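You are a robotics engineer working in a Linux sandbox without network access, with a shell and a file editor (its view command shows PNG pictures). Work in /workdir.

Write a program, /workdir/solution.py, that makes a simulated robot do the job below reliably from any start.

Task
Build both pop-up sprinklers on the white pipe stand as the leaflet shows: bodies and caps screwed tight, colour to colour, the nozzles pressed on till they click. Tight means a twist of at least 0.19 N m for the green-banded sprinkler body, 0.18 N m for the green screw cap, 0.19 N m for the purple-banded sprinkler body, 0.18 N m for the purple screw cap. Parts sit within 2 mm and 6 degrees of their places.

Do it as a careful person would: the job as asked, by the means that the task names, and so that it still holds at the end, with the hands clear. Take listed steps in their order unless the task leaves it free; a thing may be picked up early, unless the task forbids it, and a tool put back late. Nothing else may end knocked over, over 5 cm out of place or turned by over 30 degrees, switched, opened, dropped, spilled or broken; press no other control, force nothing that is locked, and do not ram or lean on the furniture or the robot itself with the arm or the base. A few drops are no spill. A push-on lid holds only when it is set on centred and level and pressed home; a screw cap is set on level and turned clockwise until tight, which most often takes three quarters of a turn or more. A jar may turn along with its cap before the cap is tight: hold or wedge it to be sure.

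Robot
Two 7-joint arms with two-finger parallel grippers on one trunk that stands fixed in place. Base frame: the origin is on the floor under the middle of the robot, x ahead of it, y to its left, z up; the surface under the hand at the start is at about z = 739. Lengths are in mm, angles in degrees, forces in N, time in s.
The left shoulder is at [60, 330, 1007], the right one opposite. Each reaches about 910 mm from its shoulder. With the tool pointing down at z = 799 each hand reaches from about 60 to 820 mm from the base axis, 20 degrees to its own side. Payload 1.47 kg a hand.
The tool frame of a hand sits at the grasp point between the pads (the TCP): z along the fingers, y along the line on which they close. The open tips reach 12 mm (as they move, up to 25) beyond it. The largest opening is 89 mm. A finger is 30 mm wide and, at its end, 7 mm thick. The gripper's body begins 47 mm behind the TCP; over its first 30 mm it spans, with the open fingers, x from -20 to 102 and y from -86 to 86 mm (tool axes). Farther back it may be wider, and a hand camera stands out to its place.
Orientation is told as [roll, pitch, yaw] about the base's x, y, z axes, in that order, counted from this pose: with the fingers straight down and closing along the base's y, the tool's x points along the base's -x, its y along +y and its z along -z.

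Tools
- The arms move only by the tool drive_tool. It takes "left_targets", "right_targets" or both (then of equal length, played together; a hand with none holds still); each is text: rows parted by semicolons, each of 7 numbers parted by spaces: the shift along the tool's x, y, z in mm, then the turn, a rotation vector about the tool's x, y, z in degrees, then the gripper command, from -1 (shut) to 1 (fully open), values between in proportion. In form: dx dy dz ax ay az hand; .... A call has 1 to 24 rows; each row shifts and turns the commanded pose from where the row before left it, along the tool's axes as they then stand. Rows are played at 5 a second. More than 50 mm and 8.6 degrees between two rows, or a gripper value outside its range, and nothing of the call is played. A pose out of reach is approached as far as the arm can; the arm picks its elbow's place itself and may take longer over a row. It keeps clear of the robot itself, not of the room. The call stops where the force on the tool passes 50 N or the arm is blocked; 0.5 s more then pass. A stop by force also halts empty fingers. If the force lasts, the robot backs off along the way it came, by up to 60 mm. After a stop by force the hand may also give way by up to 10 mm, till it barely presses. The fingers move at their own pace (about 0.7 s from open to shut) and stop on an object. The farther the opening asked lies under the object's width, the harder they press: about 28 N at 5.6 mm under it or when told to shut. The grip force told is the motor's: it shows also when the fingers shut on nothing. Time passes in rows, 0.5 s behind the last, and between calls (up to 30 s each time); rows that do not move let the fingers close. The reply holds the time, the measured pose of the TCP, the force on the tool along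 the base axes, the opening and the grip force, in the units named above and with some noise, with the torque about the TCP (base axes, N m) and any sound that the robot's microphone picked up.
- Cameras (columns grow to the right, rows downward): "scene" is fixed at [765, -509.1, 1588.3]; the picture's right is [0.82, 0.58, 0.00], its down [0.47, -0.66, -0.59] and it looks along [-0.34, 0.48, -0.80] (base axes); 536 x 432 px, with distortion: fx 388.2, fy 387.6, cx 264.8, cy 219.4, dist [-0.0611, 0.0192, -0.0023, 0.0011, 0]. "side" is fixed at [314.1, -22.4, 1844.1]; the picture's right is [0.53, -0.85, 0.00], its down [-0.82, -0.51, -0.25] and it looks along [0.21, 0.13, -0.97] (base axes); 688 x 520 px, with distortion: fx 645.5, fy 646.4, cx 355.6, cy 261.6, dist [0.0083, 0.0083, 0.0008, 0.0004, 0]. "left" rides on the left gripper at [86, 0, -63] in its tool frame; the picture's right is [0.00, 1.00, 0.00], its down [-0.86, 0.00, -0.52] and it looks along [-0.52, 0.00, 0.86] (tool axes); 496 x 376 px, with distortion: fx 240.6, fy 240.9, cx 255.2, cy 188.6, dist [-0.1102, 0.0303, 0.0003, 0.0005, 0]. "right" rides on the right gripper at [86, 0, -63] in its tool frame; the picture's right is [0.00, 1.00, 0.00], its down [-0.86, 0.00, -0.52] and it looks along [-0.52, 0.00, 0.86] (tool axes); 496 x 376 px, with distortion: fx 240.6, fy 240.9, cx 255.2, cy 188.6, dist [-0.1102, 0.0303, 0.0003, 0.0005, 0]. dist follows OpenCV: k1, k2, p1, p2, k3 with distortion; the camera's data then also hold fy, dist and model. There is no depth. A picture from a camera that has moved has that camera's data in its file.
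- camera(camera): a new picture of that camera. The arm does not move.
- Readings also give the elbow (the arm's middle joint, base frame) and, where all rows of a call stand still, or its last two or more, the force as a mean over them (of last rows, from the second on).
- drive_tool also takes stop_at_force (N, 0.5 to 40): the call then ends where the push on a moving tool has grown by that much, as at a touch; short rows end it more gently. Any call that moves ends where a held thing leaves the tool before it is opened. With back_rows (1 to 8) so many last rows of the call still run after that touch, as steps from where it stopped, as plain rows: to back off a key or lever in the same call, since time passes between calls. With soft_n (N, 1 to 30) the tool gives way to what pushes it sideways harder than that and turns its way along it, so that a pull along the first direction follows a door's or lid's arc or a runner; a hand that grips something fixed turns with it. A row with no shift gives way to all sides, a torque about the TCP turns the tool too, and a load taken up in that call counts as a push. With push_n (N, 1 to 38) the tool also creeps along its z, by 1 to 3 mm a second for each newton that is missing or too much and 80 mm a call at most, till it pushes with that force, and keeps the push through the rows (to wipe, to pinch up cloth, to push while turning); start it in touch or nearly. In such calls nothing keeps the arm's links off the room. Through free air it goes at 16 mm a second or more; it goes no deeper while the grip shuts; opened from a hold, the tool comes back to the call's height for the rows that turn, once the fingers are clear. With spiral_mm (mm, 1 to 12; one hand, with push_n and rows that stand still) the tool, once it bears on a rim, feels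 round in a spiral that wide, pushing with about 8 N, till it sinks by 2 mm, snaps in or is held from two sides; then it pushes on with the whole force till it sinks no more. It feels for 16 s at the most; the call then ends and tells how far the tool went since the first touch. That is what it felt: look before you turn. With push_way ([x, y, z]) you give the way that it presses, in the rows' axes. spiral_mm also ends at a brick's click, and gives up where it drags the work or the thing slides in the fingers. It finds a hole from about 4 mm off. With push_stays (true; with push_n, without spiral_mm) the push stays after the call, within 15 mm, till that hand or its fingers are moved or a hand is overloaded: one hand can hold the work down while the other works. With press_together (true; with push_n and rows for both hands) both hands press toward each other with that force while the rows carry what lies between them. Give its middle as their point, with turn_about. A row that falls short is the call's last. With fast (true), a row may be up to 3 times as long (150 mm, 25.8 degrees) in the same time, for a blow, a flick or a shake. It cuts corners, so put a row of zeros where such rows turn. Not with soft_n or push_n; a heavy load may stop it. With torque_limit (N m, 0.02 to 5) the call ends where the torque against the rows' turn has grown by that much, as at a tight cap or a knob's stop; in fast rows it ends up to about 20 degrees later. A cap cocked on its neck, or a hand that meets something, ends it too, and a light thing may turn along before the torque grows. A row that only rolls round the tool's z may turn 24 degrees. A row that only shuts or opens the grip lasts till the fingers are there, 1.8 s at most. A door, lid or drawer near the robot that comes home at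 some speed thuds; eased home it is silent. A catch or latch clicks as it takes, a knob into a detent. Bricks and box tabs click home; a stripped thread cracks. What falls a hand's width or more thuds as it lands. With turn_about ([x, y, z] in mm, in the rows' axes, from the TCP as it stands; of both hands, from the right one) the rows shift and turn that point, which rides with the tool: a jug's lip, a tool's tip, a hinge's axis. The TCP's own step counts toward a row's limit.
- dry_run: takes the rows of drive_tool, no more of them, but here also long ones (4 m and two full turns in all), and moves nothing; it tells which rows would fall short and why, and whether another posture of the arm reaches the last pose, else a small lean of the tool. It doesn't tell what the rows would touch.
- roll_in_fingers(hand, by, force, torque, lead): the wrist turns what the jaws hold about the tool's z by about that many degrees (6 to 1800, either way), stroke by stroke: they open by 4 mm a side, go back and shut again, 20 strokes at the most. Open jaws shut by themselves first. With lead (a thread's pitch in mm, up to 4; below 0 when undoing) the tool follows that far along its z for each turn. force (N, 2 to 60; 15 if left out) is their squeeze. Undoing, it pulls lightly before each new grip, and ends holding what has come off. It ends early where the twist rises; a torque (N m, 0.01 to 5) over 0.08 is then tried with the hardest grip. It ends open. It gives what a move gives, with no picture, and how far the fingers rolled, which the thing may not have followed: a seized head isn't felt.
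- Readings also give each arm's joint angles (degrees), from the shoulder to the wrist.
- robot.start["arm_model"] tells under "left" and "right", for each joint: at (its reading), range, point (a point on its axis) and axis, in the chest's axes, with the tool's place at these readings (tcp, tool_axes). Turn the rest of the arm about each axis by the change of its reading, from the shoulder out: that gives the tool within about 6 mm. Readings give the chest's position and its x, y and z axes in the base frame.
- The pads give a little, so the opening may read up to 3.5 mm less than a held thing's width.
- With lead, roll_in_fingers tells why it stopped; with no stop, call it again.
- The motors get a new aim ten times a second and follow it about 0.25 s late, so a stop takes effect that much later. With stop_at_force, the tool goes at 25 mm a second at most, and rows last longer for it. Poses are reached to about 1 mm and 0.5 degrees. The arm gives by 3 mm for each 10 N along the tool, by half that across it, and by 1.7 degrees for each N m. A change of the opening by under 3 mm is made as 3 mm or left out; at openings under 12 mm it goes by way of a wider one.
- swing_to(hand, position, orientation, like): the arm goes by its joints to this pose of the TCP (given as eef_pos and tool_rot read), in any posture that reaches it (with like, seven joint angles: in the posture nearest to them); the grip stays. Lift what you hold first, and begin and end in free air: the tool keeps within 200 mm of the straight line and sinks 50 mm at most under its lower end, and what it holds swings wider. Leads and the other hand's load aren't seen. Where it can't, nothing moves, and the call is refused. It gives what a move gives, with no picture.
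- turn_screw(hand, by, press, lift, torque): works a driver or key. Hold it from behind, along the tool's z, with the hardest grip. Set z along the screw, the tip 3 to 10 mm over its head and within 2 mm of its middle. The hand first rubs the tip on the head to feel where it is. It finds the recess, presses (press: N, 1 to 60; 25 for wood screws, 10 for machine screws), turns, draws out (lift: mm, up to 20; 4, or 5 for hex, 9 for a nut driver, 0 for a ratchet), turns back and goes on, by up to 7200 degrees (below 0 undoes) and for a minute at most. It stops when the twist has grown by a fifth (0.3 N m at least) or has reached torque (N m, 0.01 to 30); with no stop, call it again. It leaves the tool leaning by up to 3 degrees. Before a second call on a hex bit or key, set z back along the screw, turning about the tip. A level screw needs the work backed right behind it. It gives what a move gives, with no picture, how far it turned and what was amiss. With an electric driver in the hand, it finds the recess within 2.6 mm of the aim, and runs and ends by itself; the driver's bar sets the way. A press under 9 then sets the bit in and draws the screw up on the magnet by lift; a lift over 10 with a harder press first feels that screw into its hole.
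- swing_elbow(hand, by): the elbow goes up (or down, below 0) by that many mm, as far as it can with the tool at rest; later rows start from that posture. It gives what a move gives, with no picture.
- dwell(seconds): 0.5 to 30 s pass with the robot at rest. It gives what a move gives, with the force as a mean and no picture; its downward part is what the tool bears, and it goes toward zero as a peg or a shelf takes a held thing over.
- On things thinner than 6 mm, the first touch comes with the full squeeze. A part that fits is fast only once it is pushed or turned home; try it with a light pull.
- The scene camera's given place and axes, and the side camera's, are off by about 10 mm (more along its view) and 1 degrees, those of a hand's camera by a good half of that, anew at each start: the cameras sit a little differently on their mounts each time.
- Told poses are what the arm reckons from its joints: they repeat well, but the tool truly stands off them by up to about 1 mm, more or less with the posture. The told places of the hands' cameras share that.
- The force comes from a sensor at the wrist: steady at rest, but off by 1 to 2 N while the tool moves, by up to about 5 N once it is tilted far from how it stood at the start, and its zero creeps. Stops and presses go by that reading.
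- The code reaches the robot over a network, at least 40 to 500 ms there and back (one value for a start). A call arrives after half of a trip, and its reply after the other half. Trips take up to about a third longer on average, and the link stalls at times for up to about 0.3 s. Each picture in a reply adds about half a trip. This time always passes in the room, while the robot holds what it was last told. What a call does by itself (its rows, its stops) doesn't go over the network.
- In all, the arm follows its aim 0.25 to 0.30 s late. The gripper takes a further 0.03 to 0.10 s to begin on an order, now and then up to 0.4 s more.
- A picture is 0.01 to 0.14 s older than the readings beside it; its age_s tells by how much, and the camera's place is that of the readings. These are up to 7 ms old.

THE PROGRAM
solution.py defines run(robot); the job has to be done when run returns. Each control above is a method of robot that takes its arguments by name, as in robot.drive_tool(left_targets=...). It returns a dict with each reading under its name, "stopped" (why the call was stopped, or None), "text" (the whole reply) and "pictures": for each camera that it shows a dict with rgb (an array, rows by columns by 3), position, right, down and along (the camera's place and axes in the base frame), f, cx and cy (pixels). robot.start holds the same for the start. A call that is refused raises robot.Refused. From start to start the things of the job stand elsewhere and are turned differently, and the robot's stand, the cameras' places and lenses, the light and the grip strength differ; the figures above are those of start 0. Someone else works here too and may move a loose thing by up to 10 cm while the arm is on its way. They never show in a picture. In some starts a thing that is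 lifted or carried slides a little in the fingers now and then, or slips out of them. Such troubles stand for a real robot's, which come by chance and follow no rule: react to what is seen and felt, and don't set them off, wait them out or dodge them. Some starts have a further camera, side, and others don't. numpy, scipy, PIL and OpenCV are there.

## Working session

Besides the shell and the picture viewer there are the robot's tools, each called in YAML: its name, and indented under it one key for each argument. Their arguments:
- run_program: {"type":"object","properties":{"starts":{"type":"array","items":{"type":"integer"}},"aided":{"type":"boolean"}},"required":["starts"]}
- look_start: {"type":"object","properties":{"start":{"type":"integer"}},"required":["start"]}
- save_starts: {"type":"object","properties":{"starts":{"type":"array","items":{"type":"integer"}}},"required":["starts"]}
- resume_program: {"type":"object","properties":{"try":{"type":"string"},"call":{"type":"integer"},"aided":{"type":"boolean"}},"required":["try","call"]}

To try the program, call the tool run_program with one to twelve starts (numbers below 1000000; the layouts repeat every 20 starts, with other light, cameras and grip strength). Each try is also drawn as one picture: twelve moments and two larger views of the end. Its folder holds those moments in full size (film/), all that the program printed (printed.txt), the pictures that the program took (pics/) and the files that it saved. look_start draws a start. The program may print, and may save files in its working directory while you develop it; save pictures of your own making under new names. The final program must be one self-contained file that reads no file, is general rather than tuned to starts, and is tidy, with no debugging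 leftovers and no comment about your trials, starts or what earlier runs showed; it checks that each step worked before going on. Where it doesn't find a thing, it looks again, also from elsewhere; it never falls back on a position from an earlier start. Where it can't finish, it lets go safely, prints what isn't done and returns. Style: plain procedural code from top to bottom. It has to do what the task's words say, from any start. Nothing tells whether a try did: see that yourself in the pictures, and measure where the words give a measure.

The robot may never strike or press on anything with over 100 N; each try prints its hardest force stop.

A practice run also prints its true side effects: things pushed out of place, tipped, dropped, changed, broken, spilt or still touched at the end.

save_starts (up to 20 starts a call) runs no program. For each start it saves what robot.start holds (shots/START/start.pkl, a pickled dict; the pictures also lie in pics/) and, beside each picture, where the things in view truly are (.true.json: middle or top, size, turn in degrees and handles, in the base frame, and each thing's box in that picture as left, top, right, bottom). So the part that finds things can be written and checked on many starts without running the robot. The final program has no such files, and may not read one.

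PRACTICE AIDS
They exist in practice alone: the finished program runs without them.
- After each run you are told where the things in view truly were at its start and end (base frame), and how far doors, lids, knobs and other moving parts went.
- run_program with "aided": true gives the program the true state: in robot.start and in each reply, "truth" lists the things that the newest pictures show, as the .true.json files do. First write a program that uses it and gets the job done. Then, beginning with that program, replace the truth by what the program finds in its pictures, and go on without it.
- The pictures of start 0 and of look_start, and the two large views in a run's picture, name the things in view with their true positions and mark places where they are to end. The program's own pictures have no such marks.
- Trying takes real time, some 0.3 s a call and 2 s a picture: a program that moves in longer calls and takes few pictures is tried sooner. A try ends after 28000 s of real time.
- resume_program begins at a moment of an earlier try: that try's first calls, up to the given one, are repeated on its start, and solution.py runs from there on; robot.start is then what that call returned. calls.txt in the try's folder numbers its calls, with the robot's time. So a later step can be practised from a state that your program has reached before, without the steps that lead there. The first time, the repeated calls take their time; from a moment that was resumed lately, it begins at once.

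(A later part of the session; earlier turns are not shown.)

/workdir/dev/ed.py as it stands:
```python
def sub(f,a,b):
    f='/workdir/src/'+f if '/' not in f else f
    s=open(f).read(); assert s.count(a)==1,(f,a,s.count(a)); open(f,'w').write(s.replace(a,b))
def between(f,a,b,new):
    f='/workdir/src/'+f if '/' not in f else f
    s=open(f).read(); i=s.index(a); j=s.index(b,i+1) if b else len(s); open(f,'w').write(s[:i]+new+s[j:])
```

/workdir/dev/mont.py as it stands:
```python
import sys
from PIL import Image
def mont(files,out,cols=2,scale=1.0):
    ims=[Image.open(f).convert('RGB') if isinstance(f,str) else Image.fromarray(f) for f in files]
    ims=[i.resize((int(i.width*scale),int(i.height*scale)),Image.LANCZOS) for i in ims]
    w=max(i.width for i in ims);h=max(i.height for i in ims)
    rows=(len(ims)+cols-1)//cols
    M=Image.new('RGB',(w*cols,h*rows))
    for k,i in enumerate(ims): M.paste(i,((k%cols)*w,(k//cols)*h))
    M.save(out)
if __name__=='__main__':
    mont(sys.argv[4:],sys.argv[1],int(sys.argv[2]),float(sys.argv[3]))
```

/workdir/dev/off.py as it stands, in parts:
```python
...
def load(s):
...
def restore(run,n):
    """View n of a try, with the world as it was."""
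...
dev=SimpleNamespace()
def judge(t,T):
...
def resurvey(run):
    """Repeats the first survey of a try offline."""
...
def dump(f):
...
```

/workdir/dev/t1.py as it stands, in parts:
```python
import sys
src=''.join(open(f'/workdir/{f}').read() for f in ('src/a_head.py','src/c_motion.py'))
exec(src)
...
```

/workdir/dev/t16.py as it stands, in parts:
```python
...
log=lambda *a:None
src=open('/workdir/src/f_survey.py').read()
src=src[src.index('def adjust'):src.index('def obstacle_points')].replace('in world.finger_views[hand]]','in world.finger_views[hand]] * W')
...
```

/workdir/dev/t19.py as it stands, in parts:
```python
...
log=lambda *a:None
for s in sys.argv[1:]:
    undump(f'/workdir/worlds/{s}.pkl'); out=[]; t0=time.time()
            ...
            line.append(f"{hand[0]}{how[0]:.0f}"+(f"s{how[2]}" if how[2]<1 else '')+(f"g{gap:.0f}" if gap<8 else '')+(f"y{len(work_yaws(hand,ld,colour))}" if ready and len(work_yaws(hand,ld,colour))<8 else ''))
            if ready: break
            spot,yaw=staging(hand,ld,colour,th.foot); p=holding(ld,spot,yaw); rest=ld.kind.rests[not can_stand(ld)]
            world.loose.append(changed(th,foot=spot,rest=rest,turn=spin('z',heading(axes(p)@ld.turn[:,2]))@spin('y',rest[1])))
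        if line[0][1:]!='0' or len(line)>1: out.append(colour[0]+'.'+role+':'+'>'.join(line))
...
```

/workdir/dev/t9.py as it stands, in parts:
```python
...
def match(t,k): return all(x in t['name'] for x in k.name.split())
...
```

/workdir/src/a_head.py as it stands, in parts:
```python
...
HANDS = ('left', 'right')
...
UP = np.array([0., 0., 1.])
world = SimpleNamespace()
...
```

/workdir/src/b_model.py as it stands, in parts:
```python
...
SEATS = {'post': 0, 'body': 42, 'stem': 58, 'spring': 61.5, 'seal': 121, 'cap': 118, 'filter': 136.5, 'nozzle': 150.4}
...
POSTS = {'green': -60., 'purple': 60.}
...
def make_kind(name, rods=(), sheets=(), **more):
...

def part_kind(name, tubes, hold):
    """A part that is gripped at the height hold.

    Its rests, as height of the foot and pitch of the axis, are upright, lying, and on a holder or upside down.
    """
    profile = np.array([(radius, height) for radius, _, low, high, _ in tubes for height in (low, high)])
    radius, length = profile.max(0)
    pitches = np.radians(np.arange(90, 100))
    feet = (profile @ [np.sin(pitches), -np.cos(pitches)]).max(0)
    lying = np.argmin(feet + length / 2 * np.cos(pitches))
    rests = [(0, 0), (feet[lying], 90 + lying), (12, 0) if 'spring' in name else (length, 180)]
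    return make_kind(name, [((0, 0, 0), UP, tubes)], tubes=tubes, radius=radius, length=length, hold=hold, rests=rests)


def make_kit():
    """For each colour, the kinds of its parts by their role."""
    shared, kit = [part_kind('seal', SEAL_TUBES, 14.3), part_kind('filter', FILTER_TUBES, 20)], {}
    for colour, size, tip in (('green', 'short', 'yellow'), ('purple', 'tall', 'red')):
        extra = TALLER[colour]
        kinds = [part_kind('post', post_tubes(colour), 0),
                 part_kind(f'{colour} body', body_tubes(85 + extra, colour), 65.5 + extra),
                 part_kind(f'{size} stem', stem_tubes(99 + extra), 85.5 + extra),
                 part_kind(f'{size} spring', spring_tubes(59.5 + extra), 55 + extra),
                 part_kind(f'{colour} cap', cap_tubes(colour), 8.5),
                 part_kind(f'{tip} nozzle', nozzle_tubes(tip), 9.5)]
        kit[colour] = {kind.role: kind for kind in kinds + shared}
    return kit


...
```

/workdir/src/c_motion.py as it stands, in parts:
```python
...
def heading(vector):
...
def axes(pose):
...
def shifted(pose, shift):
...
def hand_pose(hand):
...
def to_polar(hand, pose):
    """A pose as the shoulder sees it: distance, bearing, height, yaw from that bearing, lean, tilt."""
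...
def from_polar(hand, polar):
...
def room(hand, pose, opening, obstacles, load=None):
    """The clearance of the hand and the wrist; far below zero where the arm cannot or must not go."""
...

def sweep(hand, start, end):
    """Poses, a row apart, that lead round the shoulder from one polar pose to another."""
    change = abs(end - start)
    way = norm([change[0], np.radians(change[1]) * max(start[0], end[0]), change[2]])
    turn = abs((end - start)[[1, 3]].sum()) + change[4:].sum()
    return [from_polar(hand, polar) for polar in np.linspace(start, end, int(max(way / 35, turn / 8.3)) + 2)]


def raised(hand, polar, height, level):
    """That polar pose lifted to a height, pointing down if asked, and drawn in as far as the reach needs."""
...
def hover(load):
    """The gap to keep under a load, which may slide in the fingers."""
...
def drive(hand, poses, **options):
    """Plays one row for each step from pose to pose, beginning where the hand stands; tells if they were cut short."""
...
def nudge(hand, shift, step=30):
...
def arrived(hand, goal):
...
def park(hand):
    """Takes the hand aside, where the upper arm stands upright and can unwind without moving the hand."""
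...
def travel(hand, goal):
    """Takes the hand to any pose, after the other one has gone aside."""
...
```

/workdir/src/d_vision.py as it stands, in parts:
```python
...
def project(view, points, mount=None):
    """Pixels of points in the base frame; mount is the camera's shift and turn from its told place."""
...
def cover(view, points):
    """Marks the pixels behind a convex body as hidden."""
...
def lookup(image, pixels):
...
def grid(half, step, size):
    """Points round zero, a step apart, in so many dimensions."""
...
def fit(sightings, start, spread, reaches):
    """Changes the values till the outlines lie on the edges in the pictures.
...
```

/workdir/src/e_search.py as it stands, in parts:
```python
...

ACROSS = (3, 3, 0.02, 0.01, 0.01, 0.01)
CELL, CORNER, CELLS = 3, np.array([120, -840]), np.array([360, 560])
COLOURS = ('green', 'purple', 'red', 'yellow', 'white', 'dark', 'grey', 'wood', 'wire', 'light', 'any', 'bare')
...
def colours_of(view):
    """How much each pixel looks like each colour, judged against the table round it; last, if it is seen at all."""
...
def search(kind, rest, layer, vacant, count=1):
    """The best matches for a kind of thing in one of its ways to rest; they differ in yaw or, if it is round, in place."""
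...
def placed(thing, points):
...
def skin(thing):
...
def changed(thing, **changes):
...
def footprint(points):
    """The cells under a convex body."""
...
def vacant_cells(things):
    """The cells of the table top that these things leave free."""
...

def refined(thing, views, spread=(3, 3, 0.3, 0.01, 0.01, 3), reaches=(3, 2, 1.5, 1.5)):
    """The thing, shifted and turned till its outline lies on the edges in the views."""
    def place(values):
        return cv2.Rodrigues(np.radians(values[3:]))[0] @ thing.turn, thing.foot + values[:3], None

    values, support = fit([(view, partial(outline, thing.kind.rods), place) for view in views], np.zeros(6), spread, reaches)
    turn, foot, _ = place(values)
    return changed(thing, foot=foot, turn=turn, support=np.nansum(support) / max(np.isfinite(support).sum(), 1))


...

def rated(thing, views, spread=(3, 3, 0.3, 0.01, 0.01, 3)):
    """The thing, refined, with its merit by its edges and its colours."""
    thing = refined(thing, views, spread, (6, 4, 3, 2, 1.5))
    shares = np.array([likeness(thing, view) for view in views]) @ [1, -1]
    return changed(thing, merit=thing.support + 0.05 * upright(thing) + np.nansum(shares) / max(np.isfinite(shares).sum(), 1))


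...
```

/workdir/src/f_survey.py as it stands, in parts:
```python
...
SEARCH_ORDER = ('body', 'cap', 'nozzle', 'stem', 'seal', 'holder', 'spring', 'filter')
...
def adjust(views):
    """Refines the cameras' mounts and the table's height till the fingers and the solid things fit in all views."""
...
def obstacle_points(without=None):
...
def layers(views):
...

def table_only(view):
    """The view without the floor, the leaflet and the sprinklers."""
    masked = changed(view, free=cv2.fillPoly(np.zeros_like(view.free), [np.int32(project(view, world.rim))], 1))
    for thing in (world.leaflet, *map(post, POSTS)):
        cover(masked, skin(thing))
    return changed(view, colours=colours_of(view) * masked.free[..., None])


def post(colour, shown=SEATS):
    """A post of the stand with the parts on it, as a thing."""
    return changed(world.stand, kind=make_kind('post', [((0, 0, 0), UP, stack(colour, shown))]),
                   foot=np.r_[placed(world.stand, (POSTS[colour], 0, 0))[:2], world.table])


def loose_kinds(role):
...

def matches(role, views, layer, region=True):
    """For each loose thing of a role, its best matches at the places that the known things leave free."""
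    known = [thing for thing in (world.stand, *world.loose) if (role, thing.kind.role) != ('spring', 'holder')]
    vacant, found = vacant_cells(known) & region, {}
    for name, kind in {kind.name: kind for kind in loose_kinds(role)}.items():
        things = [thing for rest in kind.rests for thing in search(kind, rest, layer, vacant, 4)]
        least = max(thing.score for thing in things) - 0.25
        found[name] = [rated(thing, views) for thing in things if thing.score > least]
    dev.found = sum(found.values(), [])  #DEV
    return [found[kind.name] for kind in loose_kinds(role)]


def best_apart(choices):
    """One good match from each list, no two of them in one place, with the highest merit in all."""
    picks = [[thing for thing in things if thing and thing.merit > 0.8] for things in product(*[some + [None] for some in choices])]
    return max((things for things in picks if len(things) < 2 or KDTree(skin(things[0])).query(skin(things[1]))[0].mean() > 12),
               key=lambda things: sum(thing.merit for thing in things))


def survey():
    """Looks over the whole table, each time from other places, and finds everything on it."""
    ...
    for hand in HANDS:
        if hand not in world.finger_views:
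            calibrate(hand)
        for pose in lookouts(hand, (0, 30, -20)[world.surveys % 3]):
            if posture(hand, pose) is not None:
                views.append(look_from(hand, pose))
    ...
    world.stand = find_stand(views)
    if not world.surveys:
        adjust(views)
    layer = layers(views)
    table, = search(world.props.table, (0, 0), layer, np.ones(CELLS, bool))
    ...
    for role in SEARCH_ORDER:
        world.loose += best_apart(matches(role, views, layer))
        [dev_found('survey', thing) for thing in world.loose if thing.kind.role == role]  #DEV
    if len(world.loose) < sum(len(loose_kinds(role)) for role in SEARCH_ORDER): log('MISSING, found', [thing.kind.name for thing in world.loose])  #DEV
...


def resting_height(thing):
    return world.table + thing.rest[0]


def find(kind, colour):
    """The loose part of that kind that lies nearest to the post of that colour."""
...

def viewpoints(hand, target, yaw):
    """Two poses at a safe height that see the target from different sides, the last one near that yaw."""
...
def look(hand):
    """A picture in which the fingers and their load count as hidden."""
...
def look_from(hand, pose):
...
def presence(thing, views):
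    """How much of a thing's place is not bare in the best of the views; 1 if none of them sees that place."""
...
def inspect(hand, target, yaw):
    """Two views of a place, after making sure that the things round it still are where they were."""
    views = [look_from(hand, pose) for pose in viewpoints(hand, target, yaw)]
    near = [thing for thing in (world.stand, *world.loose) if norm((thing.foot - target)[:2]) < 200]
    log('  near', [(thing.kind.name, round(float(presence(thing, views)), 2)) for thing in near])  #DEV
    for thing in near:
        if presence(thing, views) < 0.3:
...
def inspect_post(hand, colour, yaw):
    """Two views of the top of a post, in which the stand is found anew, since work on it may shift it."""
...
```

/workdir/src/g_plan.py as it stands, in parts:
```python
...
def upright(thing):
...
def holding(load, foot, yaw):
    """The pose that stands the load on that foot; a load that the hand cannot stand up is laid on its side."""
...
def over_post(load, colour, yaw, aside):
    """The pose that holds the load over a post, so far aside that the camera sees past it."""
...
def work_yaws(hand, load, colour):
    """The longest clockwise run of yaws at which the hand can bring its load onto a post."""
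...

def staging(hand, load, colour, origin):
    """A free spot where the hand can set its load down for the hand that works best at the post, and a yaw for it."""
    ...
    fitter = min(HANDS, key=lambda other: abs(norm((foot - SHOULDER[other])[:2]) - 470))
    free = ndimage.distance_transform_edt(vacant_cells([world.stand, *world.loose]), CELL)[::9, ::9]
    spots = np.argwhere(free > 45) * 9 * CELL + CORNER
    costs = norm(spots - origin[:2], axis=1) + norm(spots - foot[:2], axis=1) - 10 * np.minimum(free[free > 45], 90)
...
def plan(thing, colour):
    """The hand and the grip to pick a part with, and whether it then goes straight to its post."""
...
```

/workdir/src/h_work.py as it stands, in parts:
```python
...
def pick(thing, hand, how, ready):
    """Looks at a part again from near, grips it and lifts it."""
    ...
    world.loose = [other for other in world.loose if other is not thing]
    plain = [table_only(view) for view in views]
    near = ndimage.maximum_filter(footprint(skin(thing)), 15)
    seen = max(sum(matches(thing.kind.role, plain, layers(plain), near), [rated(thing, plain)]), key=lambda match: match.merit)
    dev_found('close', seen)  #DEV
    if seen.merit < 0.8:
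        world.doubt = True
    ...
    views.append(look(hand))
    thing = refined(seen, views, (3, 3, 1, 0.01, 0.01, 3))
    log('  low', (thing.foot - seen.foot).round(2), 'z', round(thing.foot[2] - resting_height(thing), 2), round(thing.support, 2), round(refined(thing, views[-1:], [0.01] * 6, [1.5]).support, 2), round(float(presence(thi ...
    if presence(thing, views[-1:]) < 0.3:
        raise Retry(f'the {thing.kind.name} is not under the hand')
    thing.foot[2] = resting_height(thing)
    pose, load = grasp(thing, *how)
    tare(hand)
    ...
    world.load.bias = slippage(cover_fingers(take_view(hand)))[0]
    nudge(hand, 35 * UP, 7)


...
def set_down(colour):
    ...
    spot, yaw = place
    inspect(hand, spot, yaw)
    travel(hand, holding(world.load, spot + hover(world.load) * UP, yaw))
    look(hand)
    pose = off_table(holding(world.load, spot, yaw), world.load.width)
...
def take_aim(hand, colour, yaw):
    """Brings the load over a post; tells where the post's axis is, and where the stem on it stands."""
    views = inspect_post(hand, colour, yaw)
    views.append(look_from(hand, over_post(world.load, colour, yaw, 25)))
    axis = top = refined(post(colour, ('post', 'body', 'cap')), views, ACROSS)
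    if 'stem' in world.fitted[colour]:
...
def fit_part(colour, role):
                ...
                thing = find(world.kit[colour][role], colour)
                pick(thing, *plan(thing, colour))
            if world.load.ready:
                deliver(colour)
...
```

```bash
cd /workdir && cat > /tmp/e.py <<'E'
exec(open('/workdir/dev/ed.py').read())
f='f_survey.py'
between(f,'def table_only','def post(','''def table_only(view):
    """Blanks the floor, the leaflet and the sprinklers out of a view's colours."""
    masked = changed(view, free=cv2.fillPoly(np.zeros_like(view.free), [np.int32(project(view, world.rim))], 1))
    for thing in (world.leaflet, *map(post, POSTS)):
        cover(masked, skin(thing))
    colours_of(view)[masked.free == 0] = 0
    return view


''')
between(f,'def matches(','def best_apart','''def matches(role, views, layer, region=True, propped=False):
    """For each loose thing of a role, its best matches at the places that the known things leave free, or on them."""
    known = [thing for thing in (world.stand, *world.loose) if (role, thing.kind.role) != ('spring', 'holder')]
    vacant, found = (world.top if propped else vacant_cells(known)) & region, {}
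    for name, kind in {kind.name: kind for kind in loose_kinds(role)}.items():
        rests = kind.rests + (kind.propped if propped else [])
        things = [thing for rest in rests for thing in search(kind, rest, layer, vacant, 4)]
        least = max(thing.score for thing in things) - 0.25
        found[name] = [rated(thing, views) for thing in things if thing.score > least]
    dev.found = sum(found.values(), [])  #DEV
    return [found[kind.name] for kind in loose_kinds(role)]


''')
sub(f,'''        world.loose += best_apart(matches(role, views, layer))
''','''        found = best_apart(matches(role, views, layer))
        if len(found) < len(loose_kinds(role)) and role in SEATS:
            found = best_apart(matches(role, views, layer, propped=True))
        world.loose += found
''')
between(f,'def resting_height','def find(','')
sub(f,'''    views = [look_from(hand, pose) for pose in viewpoints(hand, target, yaw)]
    near = [thing for thing in (world.stand, *world.loose) if norm((thing.foot - target)[:2]) < 200]
    log('  near', [(thing.kind.name, round(float(presence(thing, views)), 2)) for thing in near])  #DEV
''','''    views = [look_from(hand, pose) for pose in viewpoints(hand, target, yaw)]
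    near = [thing for thing in (world.stand, *world.loose) if norm((thing.foot - target)[:2]) < 250]
    log('  near', min([(round(float(presence(thing, views)), 2), thing.kind.name) for thing in near], default=0))  #DEV
''')
f='b_model.py'
between(f,'def part_kind','def make_kit','''def part_kind(name, tubes, hold):
    """A part that is gripped at the height hold.

    Its rests, as height of the foot and pitch of the axis, are upright, lying, and on a holder or upside down.
    After a fall it may also be propped up by something else.
    """
    profile = np.array([(radius, height) for radius, _, low, high, _ in tubes for height in (low, high)])
    radius, length = profile.max(0)
    pitches = np.radians(np.arange(181))
    feet = (profile @ [np.sin(pitches), -np.cos(pitches)]).max(0)
    lying = 90 + np.argmin((feet + length / 2 * np.cos(pitches))[90:100])
    rests = [(0, 0), (feet[lying], lying), (12, 0) if 'spring' in name else (length, 180)]
    propped = [(feet[pitch], pitch) for pitch in (20, 66, 78, 102, 114)] + [(12, 0), (feet[lying] + 12, lying)]
    return make_kind(name, [((0, 0, 0), UP, tubes)], tubes=tubes, radius=radius, length=length, hold=hold,
                     rests=rests, propped=propped)


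''')
f='e_search.py'
sub(f,'''def refined(thing, views, spread=(3, 3, 0.3, 0.01, 0.01, 3), reaches=(3, 2, 1.5, 1.5)):
    """The thing, shifted and turned till its outline lies on the edges in the views."""
''','''def is_propped(thing):
    return thing.rest not in thing.kind.rests


def refined(thing, views, spread=None, reaches=(3, 2, 1.5, 1.5)):
    """The thing, shifted and turned by about that spread till its outline lies on the edges in the views."""
''')
sub(f,'''    values, support = fit([(view, partial(outline, thing.kind.rods), place) for view in views], np.zeros(6), spread, reaches)
''','''    sightings = [(view, partial(outline, thing.kind.rods), place) for view in views]
    values, support = fit(sightings, np.zeros(6), spread or (ANY_WAY if is_propped(thing) else ON_TABLE), reaches)
''')
sub(f,'def rated(thing, views, spread=(3, 3, 0.3, 0.01, 0.01, 3)):','def rated(thing, views, spread=None):')
sub(f,'''    return changed(thing, merit=thing.support + 0.05 * upright(thing) + np.nansum(shares) / max(np.isfinite(shares).sum(), 1))''',
'''    return changed(thing, merit=thing.support + mean_seen(shares) + 0.05 * upright(thing) - 0.1 * is_propped(thing))''')
sub(f,'support=np.nansum(support) / max(np.isfinite(support).sum(), 1))','support=mean_seen(support))')
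sub(f,'def is_propped','''def mean_seen(values):
    return np.nansum(values) / max(np.isfinite(values).sum(), 1)


def is_propped''')
sub(f,"ACROSS = (3, 3, 0.02, 0.01, 0.01, 0.01)\n","""# How freely a fit may shift a thing along x, y and z and turn it about them.
ACROSS, ON_TABLE, ANY_WAY = (3, 3, 0.02, 0.01, 0.01, 0.01), (3, 3, 0.5, 0.01, 0.01, 3), (3, 3, 3, 3, 3, 3)
""")
f='c_motion.py'
sub(f,'def sweep(hand, start, end):','def sweep(hand, start, end, step=35):')
sub(f,'max(way / 35,','max(way / step,')
s=open('/workdir/src/'+f).read()
open('/workdir/src/'+f,'w').write(s+'''

def carry(goal):
    """Takes the load to a pose, gently and low over the table where there is such a way."""
    hand, corners = world.load.hand, low_way(world.load, goal)
    park(HANDS[hand == 'left'])
    drive(hand, [hand_pose(hand)] + [pose for leg in zip(corners, corners[1:]) for pose in sweep(hand, *leg, 12)[1:]])
    if not arrived(hand, goal):
        log('HIGH CARRY', len(corners))  #DEV
        travel(hand, goal)
''')
f='g_plan.py'
sub(f,'''    free = ndimage.distance_transform_edt(vacant_cells([world.stand, *world.loose]), CELL)[::9, ::9]
''','''    free = free_room()[::9, ::9]
''')
sub(f,'def staging(','''def free_room():
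    """How far each cell lies from the nearest thing or edge of the table."""
    return ndimage.distance_transform_edt(vacant_cells([world.stand, *world.loose]), CELL)


def skimming(load, polar, obstacles):
    """A polar pose at the least height that leaves room round the hand and its load, and how far the load could fall."""
    pose = from_polar(load.hand, polar)
    ground = world.table - (placed(load, load.kind.bulk) @ axes(pose)[2]).min()
    for fall in hover(load) + np.arange(8, 240, 20):
        lifted = raised(load.hand, np.r_[polar[:2], 0, polar[3:]], ground + fall, False)
        if room(load.hand, from_polar(load.hand, lifted), load.width, obstacles, load) > hover(load):
            return lifted, fall
    return polar, np.inf


def low_way(load, goal):
    """Polar poses that lead to the goal so that a load that slipped out would fall least far, and onto bare table."""
    hand, obstacles, free, best = load.hand, obstacle_points(), free_room(), (np.inf, [])
    start, end = to_polar(hand, hand_pose(hand)), to_polar(hand, goal)
    for bend in sorted(grid(2, 1, 2), key=norm):
        middle, risk, corners = (start + end) / 2 + np.r_[bend * [70, 9], 0, 0, 0, 0], 0, [start]
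        for pose in sweep(hand, start, middle, 20) + sweep(hand, middle, end, 20)[1:]:
            polar, fall = skimming(load, to_polar(hand, pose), obstacles)
            risk += 30 + fall + 3 * max(40 - lookup(free.T, (pose[:2] - CORNER) / CELL), 0)
            height = max(corners[-1][2], polar[2])
            corners += [np.r_[place[:2], height, place[3:]] for place in (corners[-1], polar) if place[2] < height - 5]
            corners.append(polar)
            if risk >= best[0]:
                break
        else:
            best = risk, corners + [end]
    return best[1]


def staging(''')
f='h_work.py'
sub(f,'''    plain = [table_only(view) for view in views]
    near = ndimage.maximum_filter(footprint(skin(thing)), 15)
    seen = max(sum(matches(thing.kind.role, plain, layers(plain), near), [rated(thing, plain)]), key=lambda match: match.merit)
''','''    near = ndimage.maximum_filter(footprint(skin(thing)), 15)
    rivals = matches(thing.kind.role, views, layers([table_only(view) for view in views]), near, world.surveys > 1)
    seen = max(sum(rivals, [rated(thing, views)]), key=lambda match: match.merit)
''')
sub(f,"refined(seen, views, (3, 3, 1, 0.01, 0.01, 3))","refined(seen, views)")
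sub(f,"round(thing.foot[2] - resting_height(thing), 2)","round(thing.foot[2] - world.table - thing.rest[0], 2)")
sub(f,"    thing.foot[2] = resting_height(thing)\n","    if not is_propped(thing):\n        thing.foot[2] = world.table + thing.rest[0]\n")
sub(f,"    nudge(hand, 35 * UP, 7)\n","    nudge(hand, (hover(load) + 6) * UP, 7)\n")
sub(f,'''    inspect(hand, spot, yaw)
    travel(hand, holding(world.load, spot + hover(world.load) * UP, yaw))
''','''    carry(holding(world.load, spot + hover(world.load) * UP, yaw))
''')
sub(f,'''    views = inspect_post(hand, colour, yaw)
    views.append(look_from(hand, over_post(world.load, colour, yaw, 25)))
''','''    carry(over_post(world.load, colour, yaw, 25))
    views = world.post_views + [look(hand)]
''')
sub(f,'''                pick(thing, *plan(thing, colour))
''','''                hand, how, ready = plan(thing, colour)
                if ready:
                    world.post_views = inspect_post(hand, colour, how[1])
                pick(thing, hand, how, ready)
''')
E
python3 /tmp/e.py; ./build.sh; python3 - <<'E'
exec(open('/workdir/dev/ed.py').read())
f='/workdir/dev/t19.py'
sub(f,"            if ready: break\n","""            ld.hand=hand; hand_pose=lambda h:shifted(pose,(hover(ld)+6)*UP)
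            if ready:
                ys=work_yaws(hand,ld,colour); way(ld,over_post(ld,colour,ys[0 if role in('body','cap') else len(ys)//2],25)); break
""")
sub(f,"            world.loose.append(changed(th","            way(ld,holding(ld,spot+hover(ld)*UP,yaw))\n            world.loose.append(changed(th")
sub(f,"for s in sys.argv","""def way(ld,goal):
    t=time.time(); c=low_way(ld,goal); P=[p for leg in zip(c,c[1:]) for p in sweep(ld.hand,*leg,12)[1:]]; ob=obstacle_points()
    if not c: print('   NO WAY',ld.kind.name); return
    F=np.array([(p[:3]+placed(ld,ld.kind.bulk)@axes(p).T)[:,2].min()-world.table for p in P]); g=[room(ld.hand,p,ld.width,ob,ld) for p in P]
    if V or min(g[5:])<8: print('  ',ld.kind.name,round(time.time()-t,1),len(P),'gap',round(min(g)),np.argmin(g),''.join('0123456789ABCDEF'[int(f//20)] for f in F))
V=os.environ.get('V')
for s in sys.argv""")
E
V=1 OMP_NUM_THREADS=1 python3 dev/t19.py 25
```

```text
1716 solution.py
   green body 1.2 54 gap 26 44 111111111111111111111222222333333333333322221111111111
   green body 1.5 36 gap 25 35 111111111111111122333344444444444443
   purple body 2.4 77 gap -99 37 12221221221221221222122111111111111122223333333233333333333333333221111111111
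   purple body 1.6 39 gap 30 38 111111111111111112222333344444444444444
   short stem 1.8 48 gap 27 47 111111111111111111111112233334456677778888888887
   tall stem 2.0 62 gap 32 40 222222333333444444444333322222222222222222334456677889AAAAAAA9
   short spring 2.4 57 gap 23 56 111111111111111111111111111122223344444556677778899999998
   tall spring 2.9 94 gap 17 0 233333333332222222222221111111111111112222222122222221111111112222222233444455677889AAAABBBBBA
   seal 2.1 63 gap 14 62 111111111111111111111111111111111111222233444444556777788999998
   seal 2.0 50 gap 14 49 111111111111111111111122334555566777777889AAAABBBA
   green cap 5.0 74 gap -99 38 11111111111111111222233333333445666677888899ABBBBBBAA999999888889999999998
   purple cap 3.3 55 gap 15 54 1111111111111111111112234444555566667789999AABBBBBBBBAA
   filter 1.8 62 gap 16 40 11111111111111111111111111111111111122333344555555667777889998
   filter 3.8 81 gap 14 80 11111111111111111111111111111111111111111122222222333333334456677889AAAABBBBBBBAA
   yellow nozzle 4.0 77 gap -99 30 11112222222111111111111122333332211122222111112234444555555667777888899999998
   red nozzle 4.2 75 gap 16 49 111111111111111111111111111111111111111111223345555667777889999AAAABBBBBBBA
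25 72 g.body:l45>r0 p.body:r45>r0 g.stem:l16y7 p.stem:r8y5 g.spring:l8y7 p.spring:r8y7 g.filter:r0g7 p.filter:l35y4
```

```bash
cd /workdir && python3 - <<'E'
exec(open('/workdir/dev/ed.py').read())
f='/workdir/dev/t19.py'
sub(f,"""    if V or min(g[5:])<8: print(""","""    if min(g)==-99:
        k=np.argmin(g); need=max(to_polar(ld.hand,p)[0]-raised(ld.hand,to_polar(ld.hand,p),0,False)[0] for p in P); print('  ',ld.kind.name,'unreach',g.count(-99),to_polar(ld.hand,P[k]).round(),round(need)); g=[40 if x==-99 else x for x in g]
    if V or min(g[5:])<8: print(""")
E
(OMP_NUM_THREADS=1 python3 dev/t19.py 25 21 22 23 > /tmp/o1 2>&1 & OMP_NUM_THREADS=1 python3 dev/t19.py 24 32 37 55 >/tmp/o2 2>&1; wait); cat /tmp/o1 /tmp/o2 | cut -c1-150
```

```text
   purple body unreach 8 [680.  21. 906.  66.   0. -13.] 14
   green cap unreach 13 [701. -25. 921.  72.   0.  -0.] 31
   yellow nozzle unreach 12 [720. -23. 824.   8.   0.  -0.] 17
25 72 g.body:l45>r0 p.body:r45>r0 g.stem:l16y7 p.stem:r8y5 g.spring:l8y7 p.spring:r8y7 g.filter:r0g7 p.filter:l35y4
21 80 g.body:l55>l0 p.body:l-35s0.45>l0 p.stem:l8 p.nozzle:r8>l0
22 104 g.body:l45>l0 p.body:r35>l0 p.stem:l8 g.seal:r0>l0 g.filter:l28 p.nozzle:r0>l0
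   purple body unreach 5 [699.  17. 932.  78.   0.   0.] 15
23 76 g.body:l45>l0 p.body:r-28s0.7>r0 g.stem:l35 p.stem:r8 g.cap:l16>l0
24 106 g.body:l8>l35>l0 p.body:l45>r0
32 72 g.body:l-35>l0 p.body:r35s0.7>l45>r0 p.stem:r8y5 p.spring:r8y7 p.nozzle:r28>r0
   short stem unreach 1 [776. -29. 908.   0.   0.  16.] 20
37 74 g.body:l-28s0.2g4>r0 p.body:r35>r0 g.stem:l16y3 g.spring:r8 p.filter:l8y7 g.nozzle:l0>r0
   green body unreach 1 [718.  -0. 828.  19.   0.   0.] 17
   purple body unreach 3 [487.  36. 856. -48.   0.  51.] 17
55 72 g.body:l0>l45>l0 p.body:r-28s0.45>r0 g.stem:l8 p.stem:r8y5 g.filter:l-28g7
```

```bash
cd /workdir && python3 - <<'E'
exec(open('/workdir/dev/ed.py').read())
f='g_plan.py'
sub(f,"""        lifted = raised(load.hand, np.r_[polar[:2], 0, polar[3:]], ground + fall, False)
        if room(load.hand, from_polar(load.hand, lifted), load.width, obstacles, load) > hover(load):
""","""        lifted = raised(load.hand, polar * [1, 1, 0, 1, 1, 1], ground + fall, False)
        if abs(lifted[0] - polar[0]) > 30:
            break
        if room(load.hand, from_polar(load.hand, lifted), load.width, obstacles, load) > hover(load):
""")
sub(f,"[np.r_[place[:2], height, place[3:]] for place","[raised(hand, place, height, False) for place")
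E
(OMP_NUM_THREADS=1 python3 dev/t19.py 25 23 > /tmp/o1 2>&1 & OMP_NUM_THREADS=1 python3 dev/t19.py 37 55 >/tmp/o2 2>&1; wait); cat /tmp/o1 /tmp/o2 | cut -c1-150
cat > /tmp/a.py <<'E'
exec(open('/workdir/dev/off.py').read())
run='021_start69'
V=[restore(run,n) for n in range(22,34)]; T=sum([v.truth for v in V],[]); world.finger_views=dict(left=0,right=0); world.surveys=1
it=iter(V); look_from=lambda h,p:next(it); t0=time.time(); survey(); print(time.time()-t0)
for t in world.loose:
    if t.kind.role=='body': print(t.kind.name,placed(t,t.kind.length/2*UP),heading(t.turn[:,2]),np.degrees(np.arccos(t.turn[2,2])),t.merit,t.rest)
th=find(world.kit['green']['body'],'green'); plan(th,'green')
E
OMP_NUM_THREADS=1 python3 /tmp/a.py
```

```text
25 67 g.body:l45>r0 p.body:r45>r0 g.stem:l16y7 p.stem:r8y5 g.spring:l8y7 p.spring:r8y7 g.filter:r0g7 p.filter:l35y4
23 72 g.body:l45>l0 p.body:r-28s0.7>r0 g.stem:l35 p.stem:r8 g.cap:l16>l0
37 70 g.body:l-28s0.2g4>r0 p.body:r35>r0 g.stem:l16y3 g.spring:r8 p.filter:l8y7 g.nozzle:l0>r0
   purple body unreach 3 [478.  37. 856. -47.   0.  51.] 8
55 68 g.body:l0>l45>l0 p.body:r-28s0.45>r0 g.stem:l8 p.stem:r8y5 g.filter:l-28g7
MISSING, found ['green body', 'purple body', 'green cap', 'purple cap', 'yellow nozzle', 'red nozzle', 'short stem', 'tall stem', 'seal', 'holder', 'holder', 'short spring', 'tall spring', 'filter']
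table 743.4 stand [538.9 219.5 743.5] 0.25 0.74
24.562584161758423
green body [555.71 378.19 777.36] 86.6935051385391 113.7263092676771 1.203940606861842 (np.float64(35.13242839260798), 102)
purple body [ 649.48 -150.5   762.12] -101.58189858763629 90.00049826584689 1.476855654525481 (np.float64(18.2), np.int64(90))
PLAN green body [553. 339. 794.] 274 ('left', (np.float64(55.0), np.float64(266.6935051385391), 1), False)
```

```bash
cd /workdir && grep -h MISSING runs/02[01]_*/log.txt | wc -l; grep -c MISSING runs/02[01]_*/log.txt | grep -v ':0'; grep -E 'survey (seal|filter)' runs/021_start69/log.txt | cut -c1-100 | head -16; cat >> /tmp/a.py <<'E'
layer=layers(V)
for role in ('seal','filter'):
    keep=world.loose; world.loose=[t for t in keep if SEARCH_ORDER.index(t.kind.role)<SEARCH_ORDER.index(role)]
    for t in matches(role,V,layer)[0]: print(role,t.foot.round(),t.rest[1],round(t.score,2),round(t.support,2),round(t.merit,2))
    world.loose=keep
im=np.dstack([layer(0)[COLOURS.index('bare')],world.clutter*255,vacant_cells([world.stand,*world.loose])*120]).astype(np.uint8)[:260]; cv2.imwrite('v/a.png',cv2.resize(im,None,fx=1.5,fy=1.5))
E
OMP_NUM_THREADS=1 python3 /tmp/a.py | tail -n +7
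```

```text
10
runs/021_start69/log.txt:5
runs/021_start71/log.txt:5
[126 p16]    survey seal [495. 420. 751.] 0 score 0.86 0.9 1.67 err 0.9 
[126 p16]    survey seal [656. -32. 751.] 0 score 0.63 0.77 1.35 err 0.8 
[126 p16]    survey filter [319. 258. 754.] 0 score 0.81 0.94 1.82 err 0.6 
[126 p16]    survey filter [641. -62. 754.] 0 score 0.57 0.89 1.54 err 1.4 
[312 p33]    survey seal [495. 420. 751.] 0 score 0.84 0.88 1.65 err 0.8 
[312 p33]    survey filter [318. 258. 755.] 0 score 0.83 0.96 1.78 err 0.4 
[451 p45]    survey seal [495. 421. 750.] 0 score 0.86 0.89 1.65 err 1.0 
[451 p45]    survey seal [656. -32. 751.] 0 score 0.75 0.81 1.46 err 0.6 
[451 p45]    survey filter [319. 258. 754.] 0 score 0.72 0.93 1.77 err 0.6 
[451 p45]    survey filter [641. -62. 754.] 0 score 0.65 0.94 1.67 err 1.2 
[591 p57]    survey seal [495. 420. 751.] 0 score 0.88 0.9 1.67 err 1.0 
[591 p57]    survey seal [656. -32. 751.] 0 score 0.64 0.8 1.39 err 0.8 
[591 p57]    survey filter [319. 258. 754.] 0 score 0.8 0.97 1.85 err 0.6 
[591 p57]    survey filter [641. -62. 754.] 0 score 0.56 0.89 1.55 err 1.3 
[729 p69]    survey seal [495. 420. 751.] 0 score 0.84 0.9 1.67 err 0.9 
[729 p69]    survey filter [318. 258. 754.] 0 score 0.79 0.98 1.77 err 0.4 
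seal [495. 420. 744.] 0 0.84 0.88 1.65
seal [495. 420. 758.] 180 0.72 0.73 1.43
filter [318. 258. 744.] 0 0.83 0.96 1.78
```

View /workdir/v/a.png

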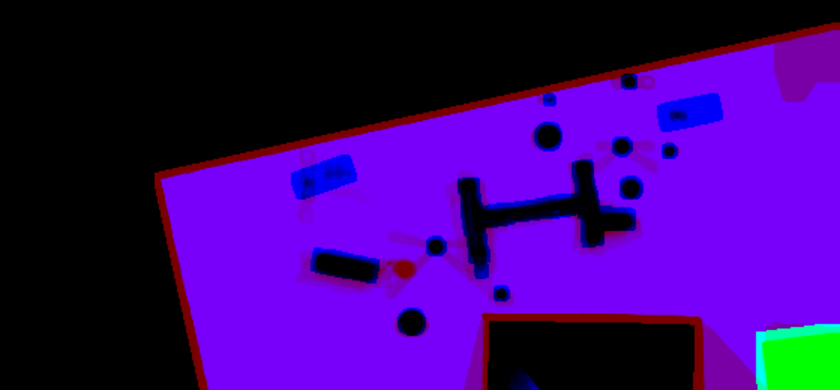

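```bash
cd /workdir && python3 - <<'E'
exec(open('/workdir/dev/ed.py').read())
sub('f_survey.py',"least = max(thing.score for thing in things) - 0.25","least = min(max(thing.score for thing in things) - 0.25, 0.35)")
E
cat > /tmp/a.py <<'E'
exec(open('/workdir/dev/off.py').read())
dev_found=lambda tag,t: judge(t,T)>3 and print('  ',t.kind.name,t.foot.round(),t.rest[1],round(judge(t,T)),round(t.merit,2))
for run in sys.argv[1:]:
    t0=time.time()
    if run=='x':
        V=[restore('021_start69',n) for n in range(22,34)]; T=sum([v.truth for v in V],[]); world.finger_views=dict(left=0,right=0); world.surveys=1
        it=iter(V); look_from=lambda h,p:next(it); survey()
    else: V=resurvey(run); dump(f'/workdir/worlds/{run[-2:]}.pkl')
    st=(layers(V)(0)[COLOURS.index('any')]>150)&(free_room()>9); lab,n=ndimage.label(st)
    print(run,round(time.time()-t0),[(tuple((np.array(c)*CELL+CORNER).round().tolist()),int((lab==i+1).sum())) for i,c in enumerate(ndimage.center_of_mass(st,lab,range(1,n+1)))])
E
(OMP_NUM_THREADS=1 python3 /tmp/a.py x 021_start70 021_start71 021_start74 019_start22 019_start23 > /tmp/o1 2>&1 & OMP_NUM_THREADS=1 python3 /tmp/a.py 021_start78 021_start79 019_start32 019_start37 019_start24 019_start36 >/tmp/o2 2>&1; wait); cat /tmp/o1 /tmp/o2 | grep -v -E '^(adjust|table)'| cut -c1-250
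```

```text
x 23 [((276.0, 387.0), 1), ((834.0, 126.0), 5), ((945.0, 141.0), 31)]
021_start70 23 [((921.0, 45.0), 1), ((924.0, 480.0), 1), ((930.0, 48.0), 1), ((939.0, 51.0), 1), ((1119.0, -128.0), 2), ((1119.0, -120.0), 1)]
021_start71 22 [((961.0, 104.0), 12), ((960.0, 129.0), 1), ((963.0, 189.0), 1)]
021_start74 22 [((970.0, -60.0), 10), ((996.0, -60.0), 3), ((1039.0, 344.0), 20), ((1125.0, -129.0), 22), ((1127.0, -157.0), 3)]
019_start22 23 [((979.0, 392.0), 22), ((1017.0, -15.0), 1)]
019_start23 23 [((798.0, -273.0), 3), ((807.0, -276.0), 1), ((825.0, -279.0), 1), ((836.0, -282.0), 2), ((846.0, -285.0), 3), ((858.0, -288.0), 3), ((870.0, -291.0), 3), ((882.0, -294.0), 3), ((894.0, -297.0), 3), ((906.0, -300.0), 3), ((916.0, -303.
021_start78 21 [((930.0, -408.0), 1), ((939.0, -408.0), 1), ((945.0, -408.0), 1), ((963.0, -408.0), 1), ((990.0, -408.0), 1), ((1006.0, -399.0), 12)]
021_start79 22 [((801.0, -621.0), 1), ((1011.0, 280.0), 51), ((1012.0, 246.0), 2), ((1017.0, 249.0), 1), ((1033.0, -91.0), 23), ((1059.0, -87.0), 1), ((1116.0, 273.0), 1), ((1116.0, 279.0), 1)]
MISSING, found ['green body', 'purple body', 'green cap', 'purple cap', 'yellow nozzle', 'red nozzle', 'short stem', 'tall stem', 'seal', 'seal', 'holder', 'short spring', 'tall spring', 'filter', 'filter']
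019_start32 23 [((303.0, 285.0), 1), ((380.0, 400.0), 5), ((850.0, -29.0), 82), ((964.0, -15.0), 63), ((996.0, 374.0), 2)]
   holder [543. 310. 731.] 0 3 1.0
   tall spring [ 408. -406.  745.] 0 4 1.33
019_start37 22 [((774.0, -210.0), 1), ((780.0, -213.0), 1), ((786.0, -216.0), 1), ((792.0, -219.0), 1), ((888.0, -264.0), 1), ((894.0, -267.0), 1), ((912.0, -276.0), 1), ((936.0, -263.0), 52)]
019_start24 24 [((717.0, 801.0), 1), ((747.0, 795.0), 3), ((758.0, 792.0), 2), ((765.0, 792.0), 1), ((771.0, 789.0), 1), ((788.0, 786.0), 2), ((798.0, -51.0), 1), ((807.0, -54.0), 5), ((830.0, -57.0), 2), ((868.0, -63.0), 2), ((873.0, 768.0), 1), ((8
019_start36 23 [((861.0, 168.0), 5), ((864.0, 201.0), 1), ((867.0, 150.0), 1), ((867.0, 160.0), 4), ((870.0, 126.0), 1), ((892.0, -138.0), 13), ((983.0, 555.0), 34), ((986.0, 609.0), 2)]
```

```bash
cd /workdir && python3 - <<'E'
exec(open('/workdir/dev/ed.py').read())
sub('f_survey.py',"""    if not world.surveys:
        adjust(views)
    log('table'""","""    unknown = (layer(0)[COLOURS.index('any')] > 150) & (free_room() > 9)
    world.clutter |= ndimage.maximum_filter(ndimage.minimum_filter(unknown, 2), 8)
    if not world.surveys:
        adjust(views)
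    log('table'""")
E
grep -h 'survey holder' runs/0{19,20,21}_*/log.txt | awk '{print $(NF-2-($NF=="BAD")), $NF}' | sort -n | head -12 | tr '\n' ';'; cat > /tmp/a.py <<'E'
exec(open('/workdir/dev/off.py').read())
def dev_found(tag,t):
    if t.kind.role=='holder': print([(f.foot.round(),round(f.score,2),round(f.support,2),round(f.merit,2),round(judge(f,T))) for f in dev.found])
V=resurvey('019_start32'); print({tuple(t['centre']) for t in T if 'holder' in t['name']})
E
OMP_NUM_THREADS=1 python3 /tmp/a.py | sed 's/np.float64//g'
```

```text
0.98 BAD;1.08 1.0;1.09 1.1;1.14 0.6;1.16 0.4;1.17 0.6;1.18 0.9;1.2 0.8;1.23 0.8;1.24 0.2;1.24 0.7;1.24 1.5;adjust [ 0.13  0.3  -0.09  0.17 -0.05  0.04 -0.14  0.08 -0.08  0.04  0.06 -0.04 -0.32]
[(array([ 500., -266.,  742.]), (0.64), (0.69), (1.18), 1), (array([ 501., -265.,  743.]), (0.7), (0.77), (1.25), 0), (array([ 504., -266.,  742.]), (0.62), (0.48), (0.92), 3), (array([ 501., -265.,  743.]), (0.68), (0.7), (1.2), 0)]
MISSING, found ['green body', 'purple body', 'green cap', 'purple cap', 'yellow nozzle', 'red nozzle', 'short stem', 'tall stem', 'seal', 'seal', 'holder', 'short spring', 'tall spring', 'filter', 'filter']
adjust [ 0.01 -0.01  0.05 -0.01 -0.    0.01 -0.04 -0.05 -0.01 -0.04  0.03  0.01  0.09]
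table 742.6 stand [578.1  72.5 742.6] 0.36 0.74
{(501.0, -265.0, 761.0), (375.0, 427.0, 761.0)}
```

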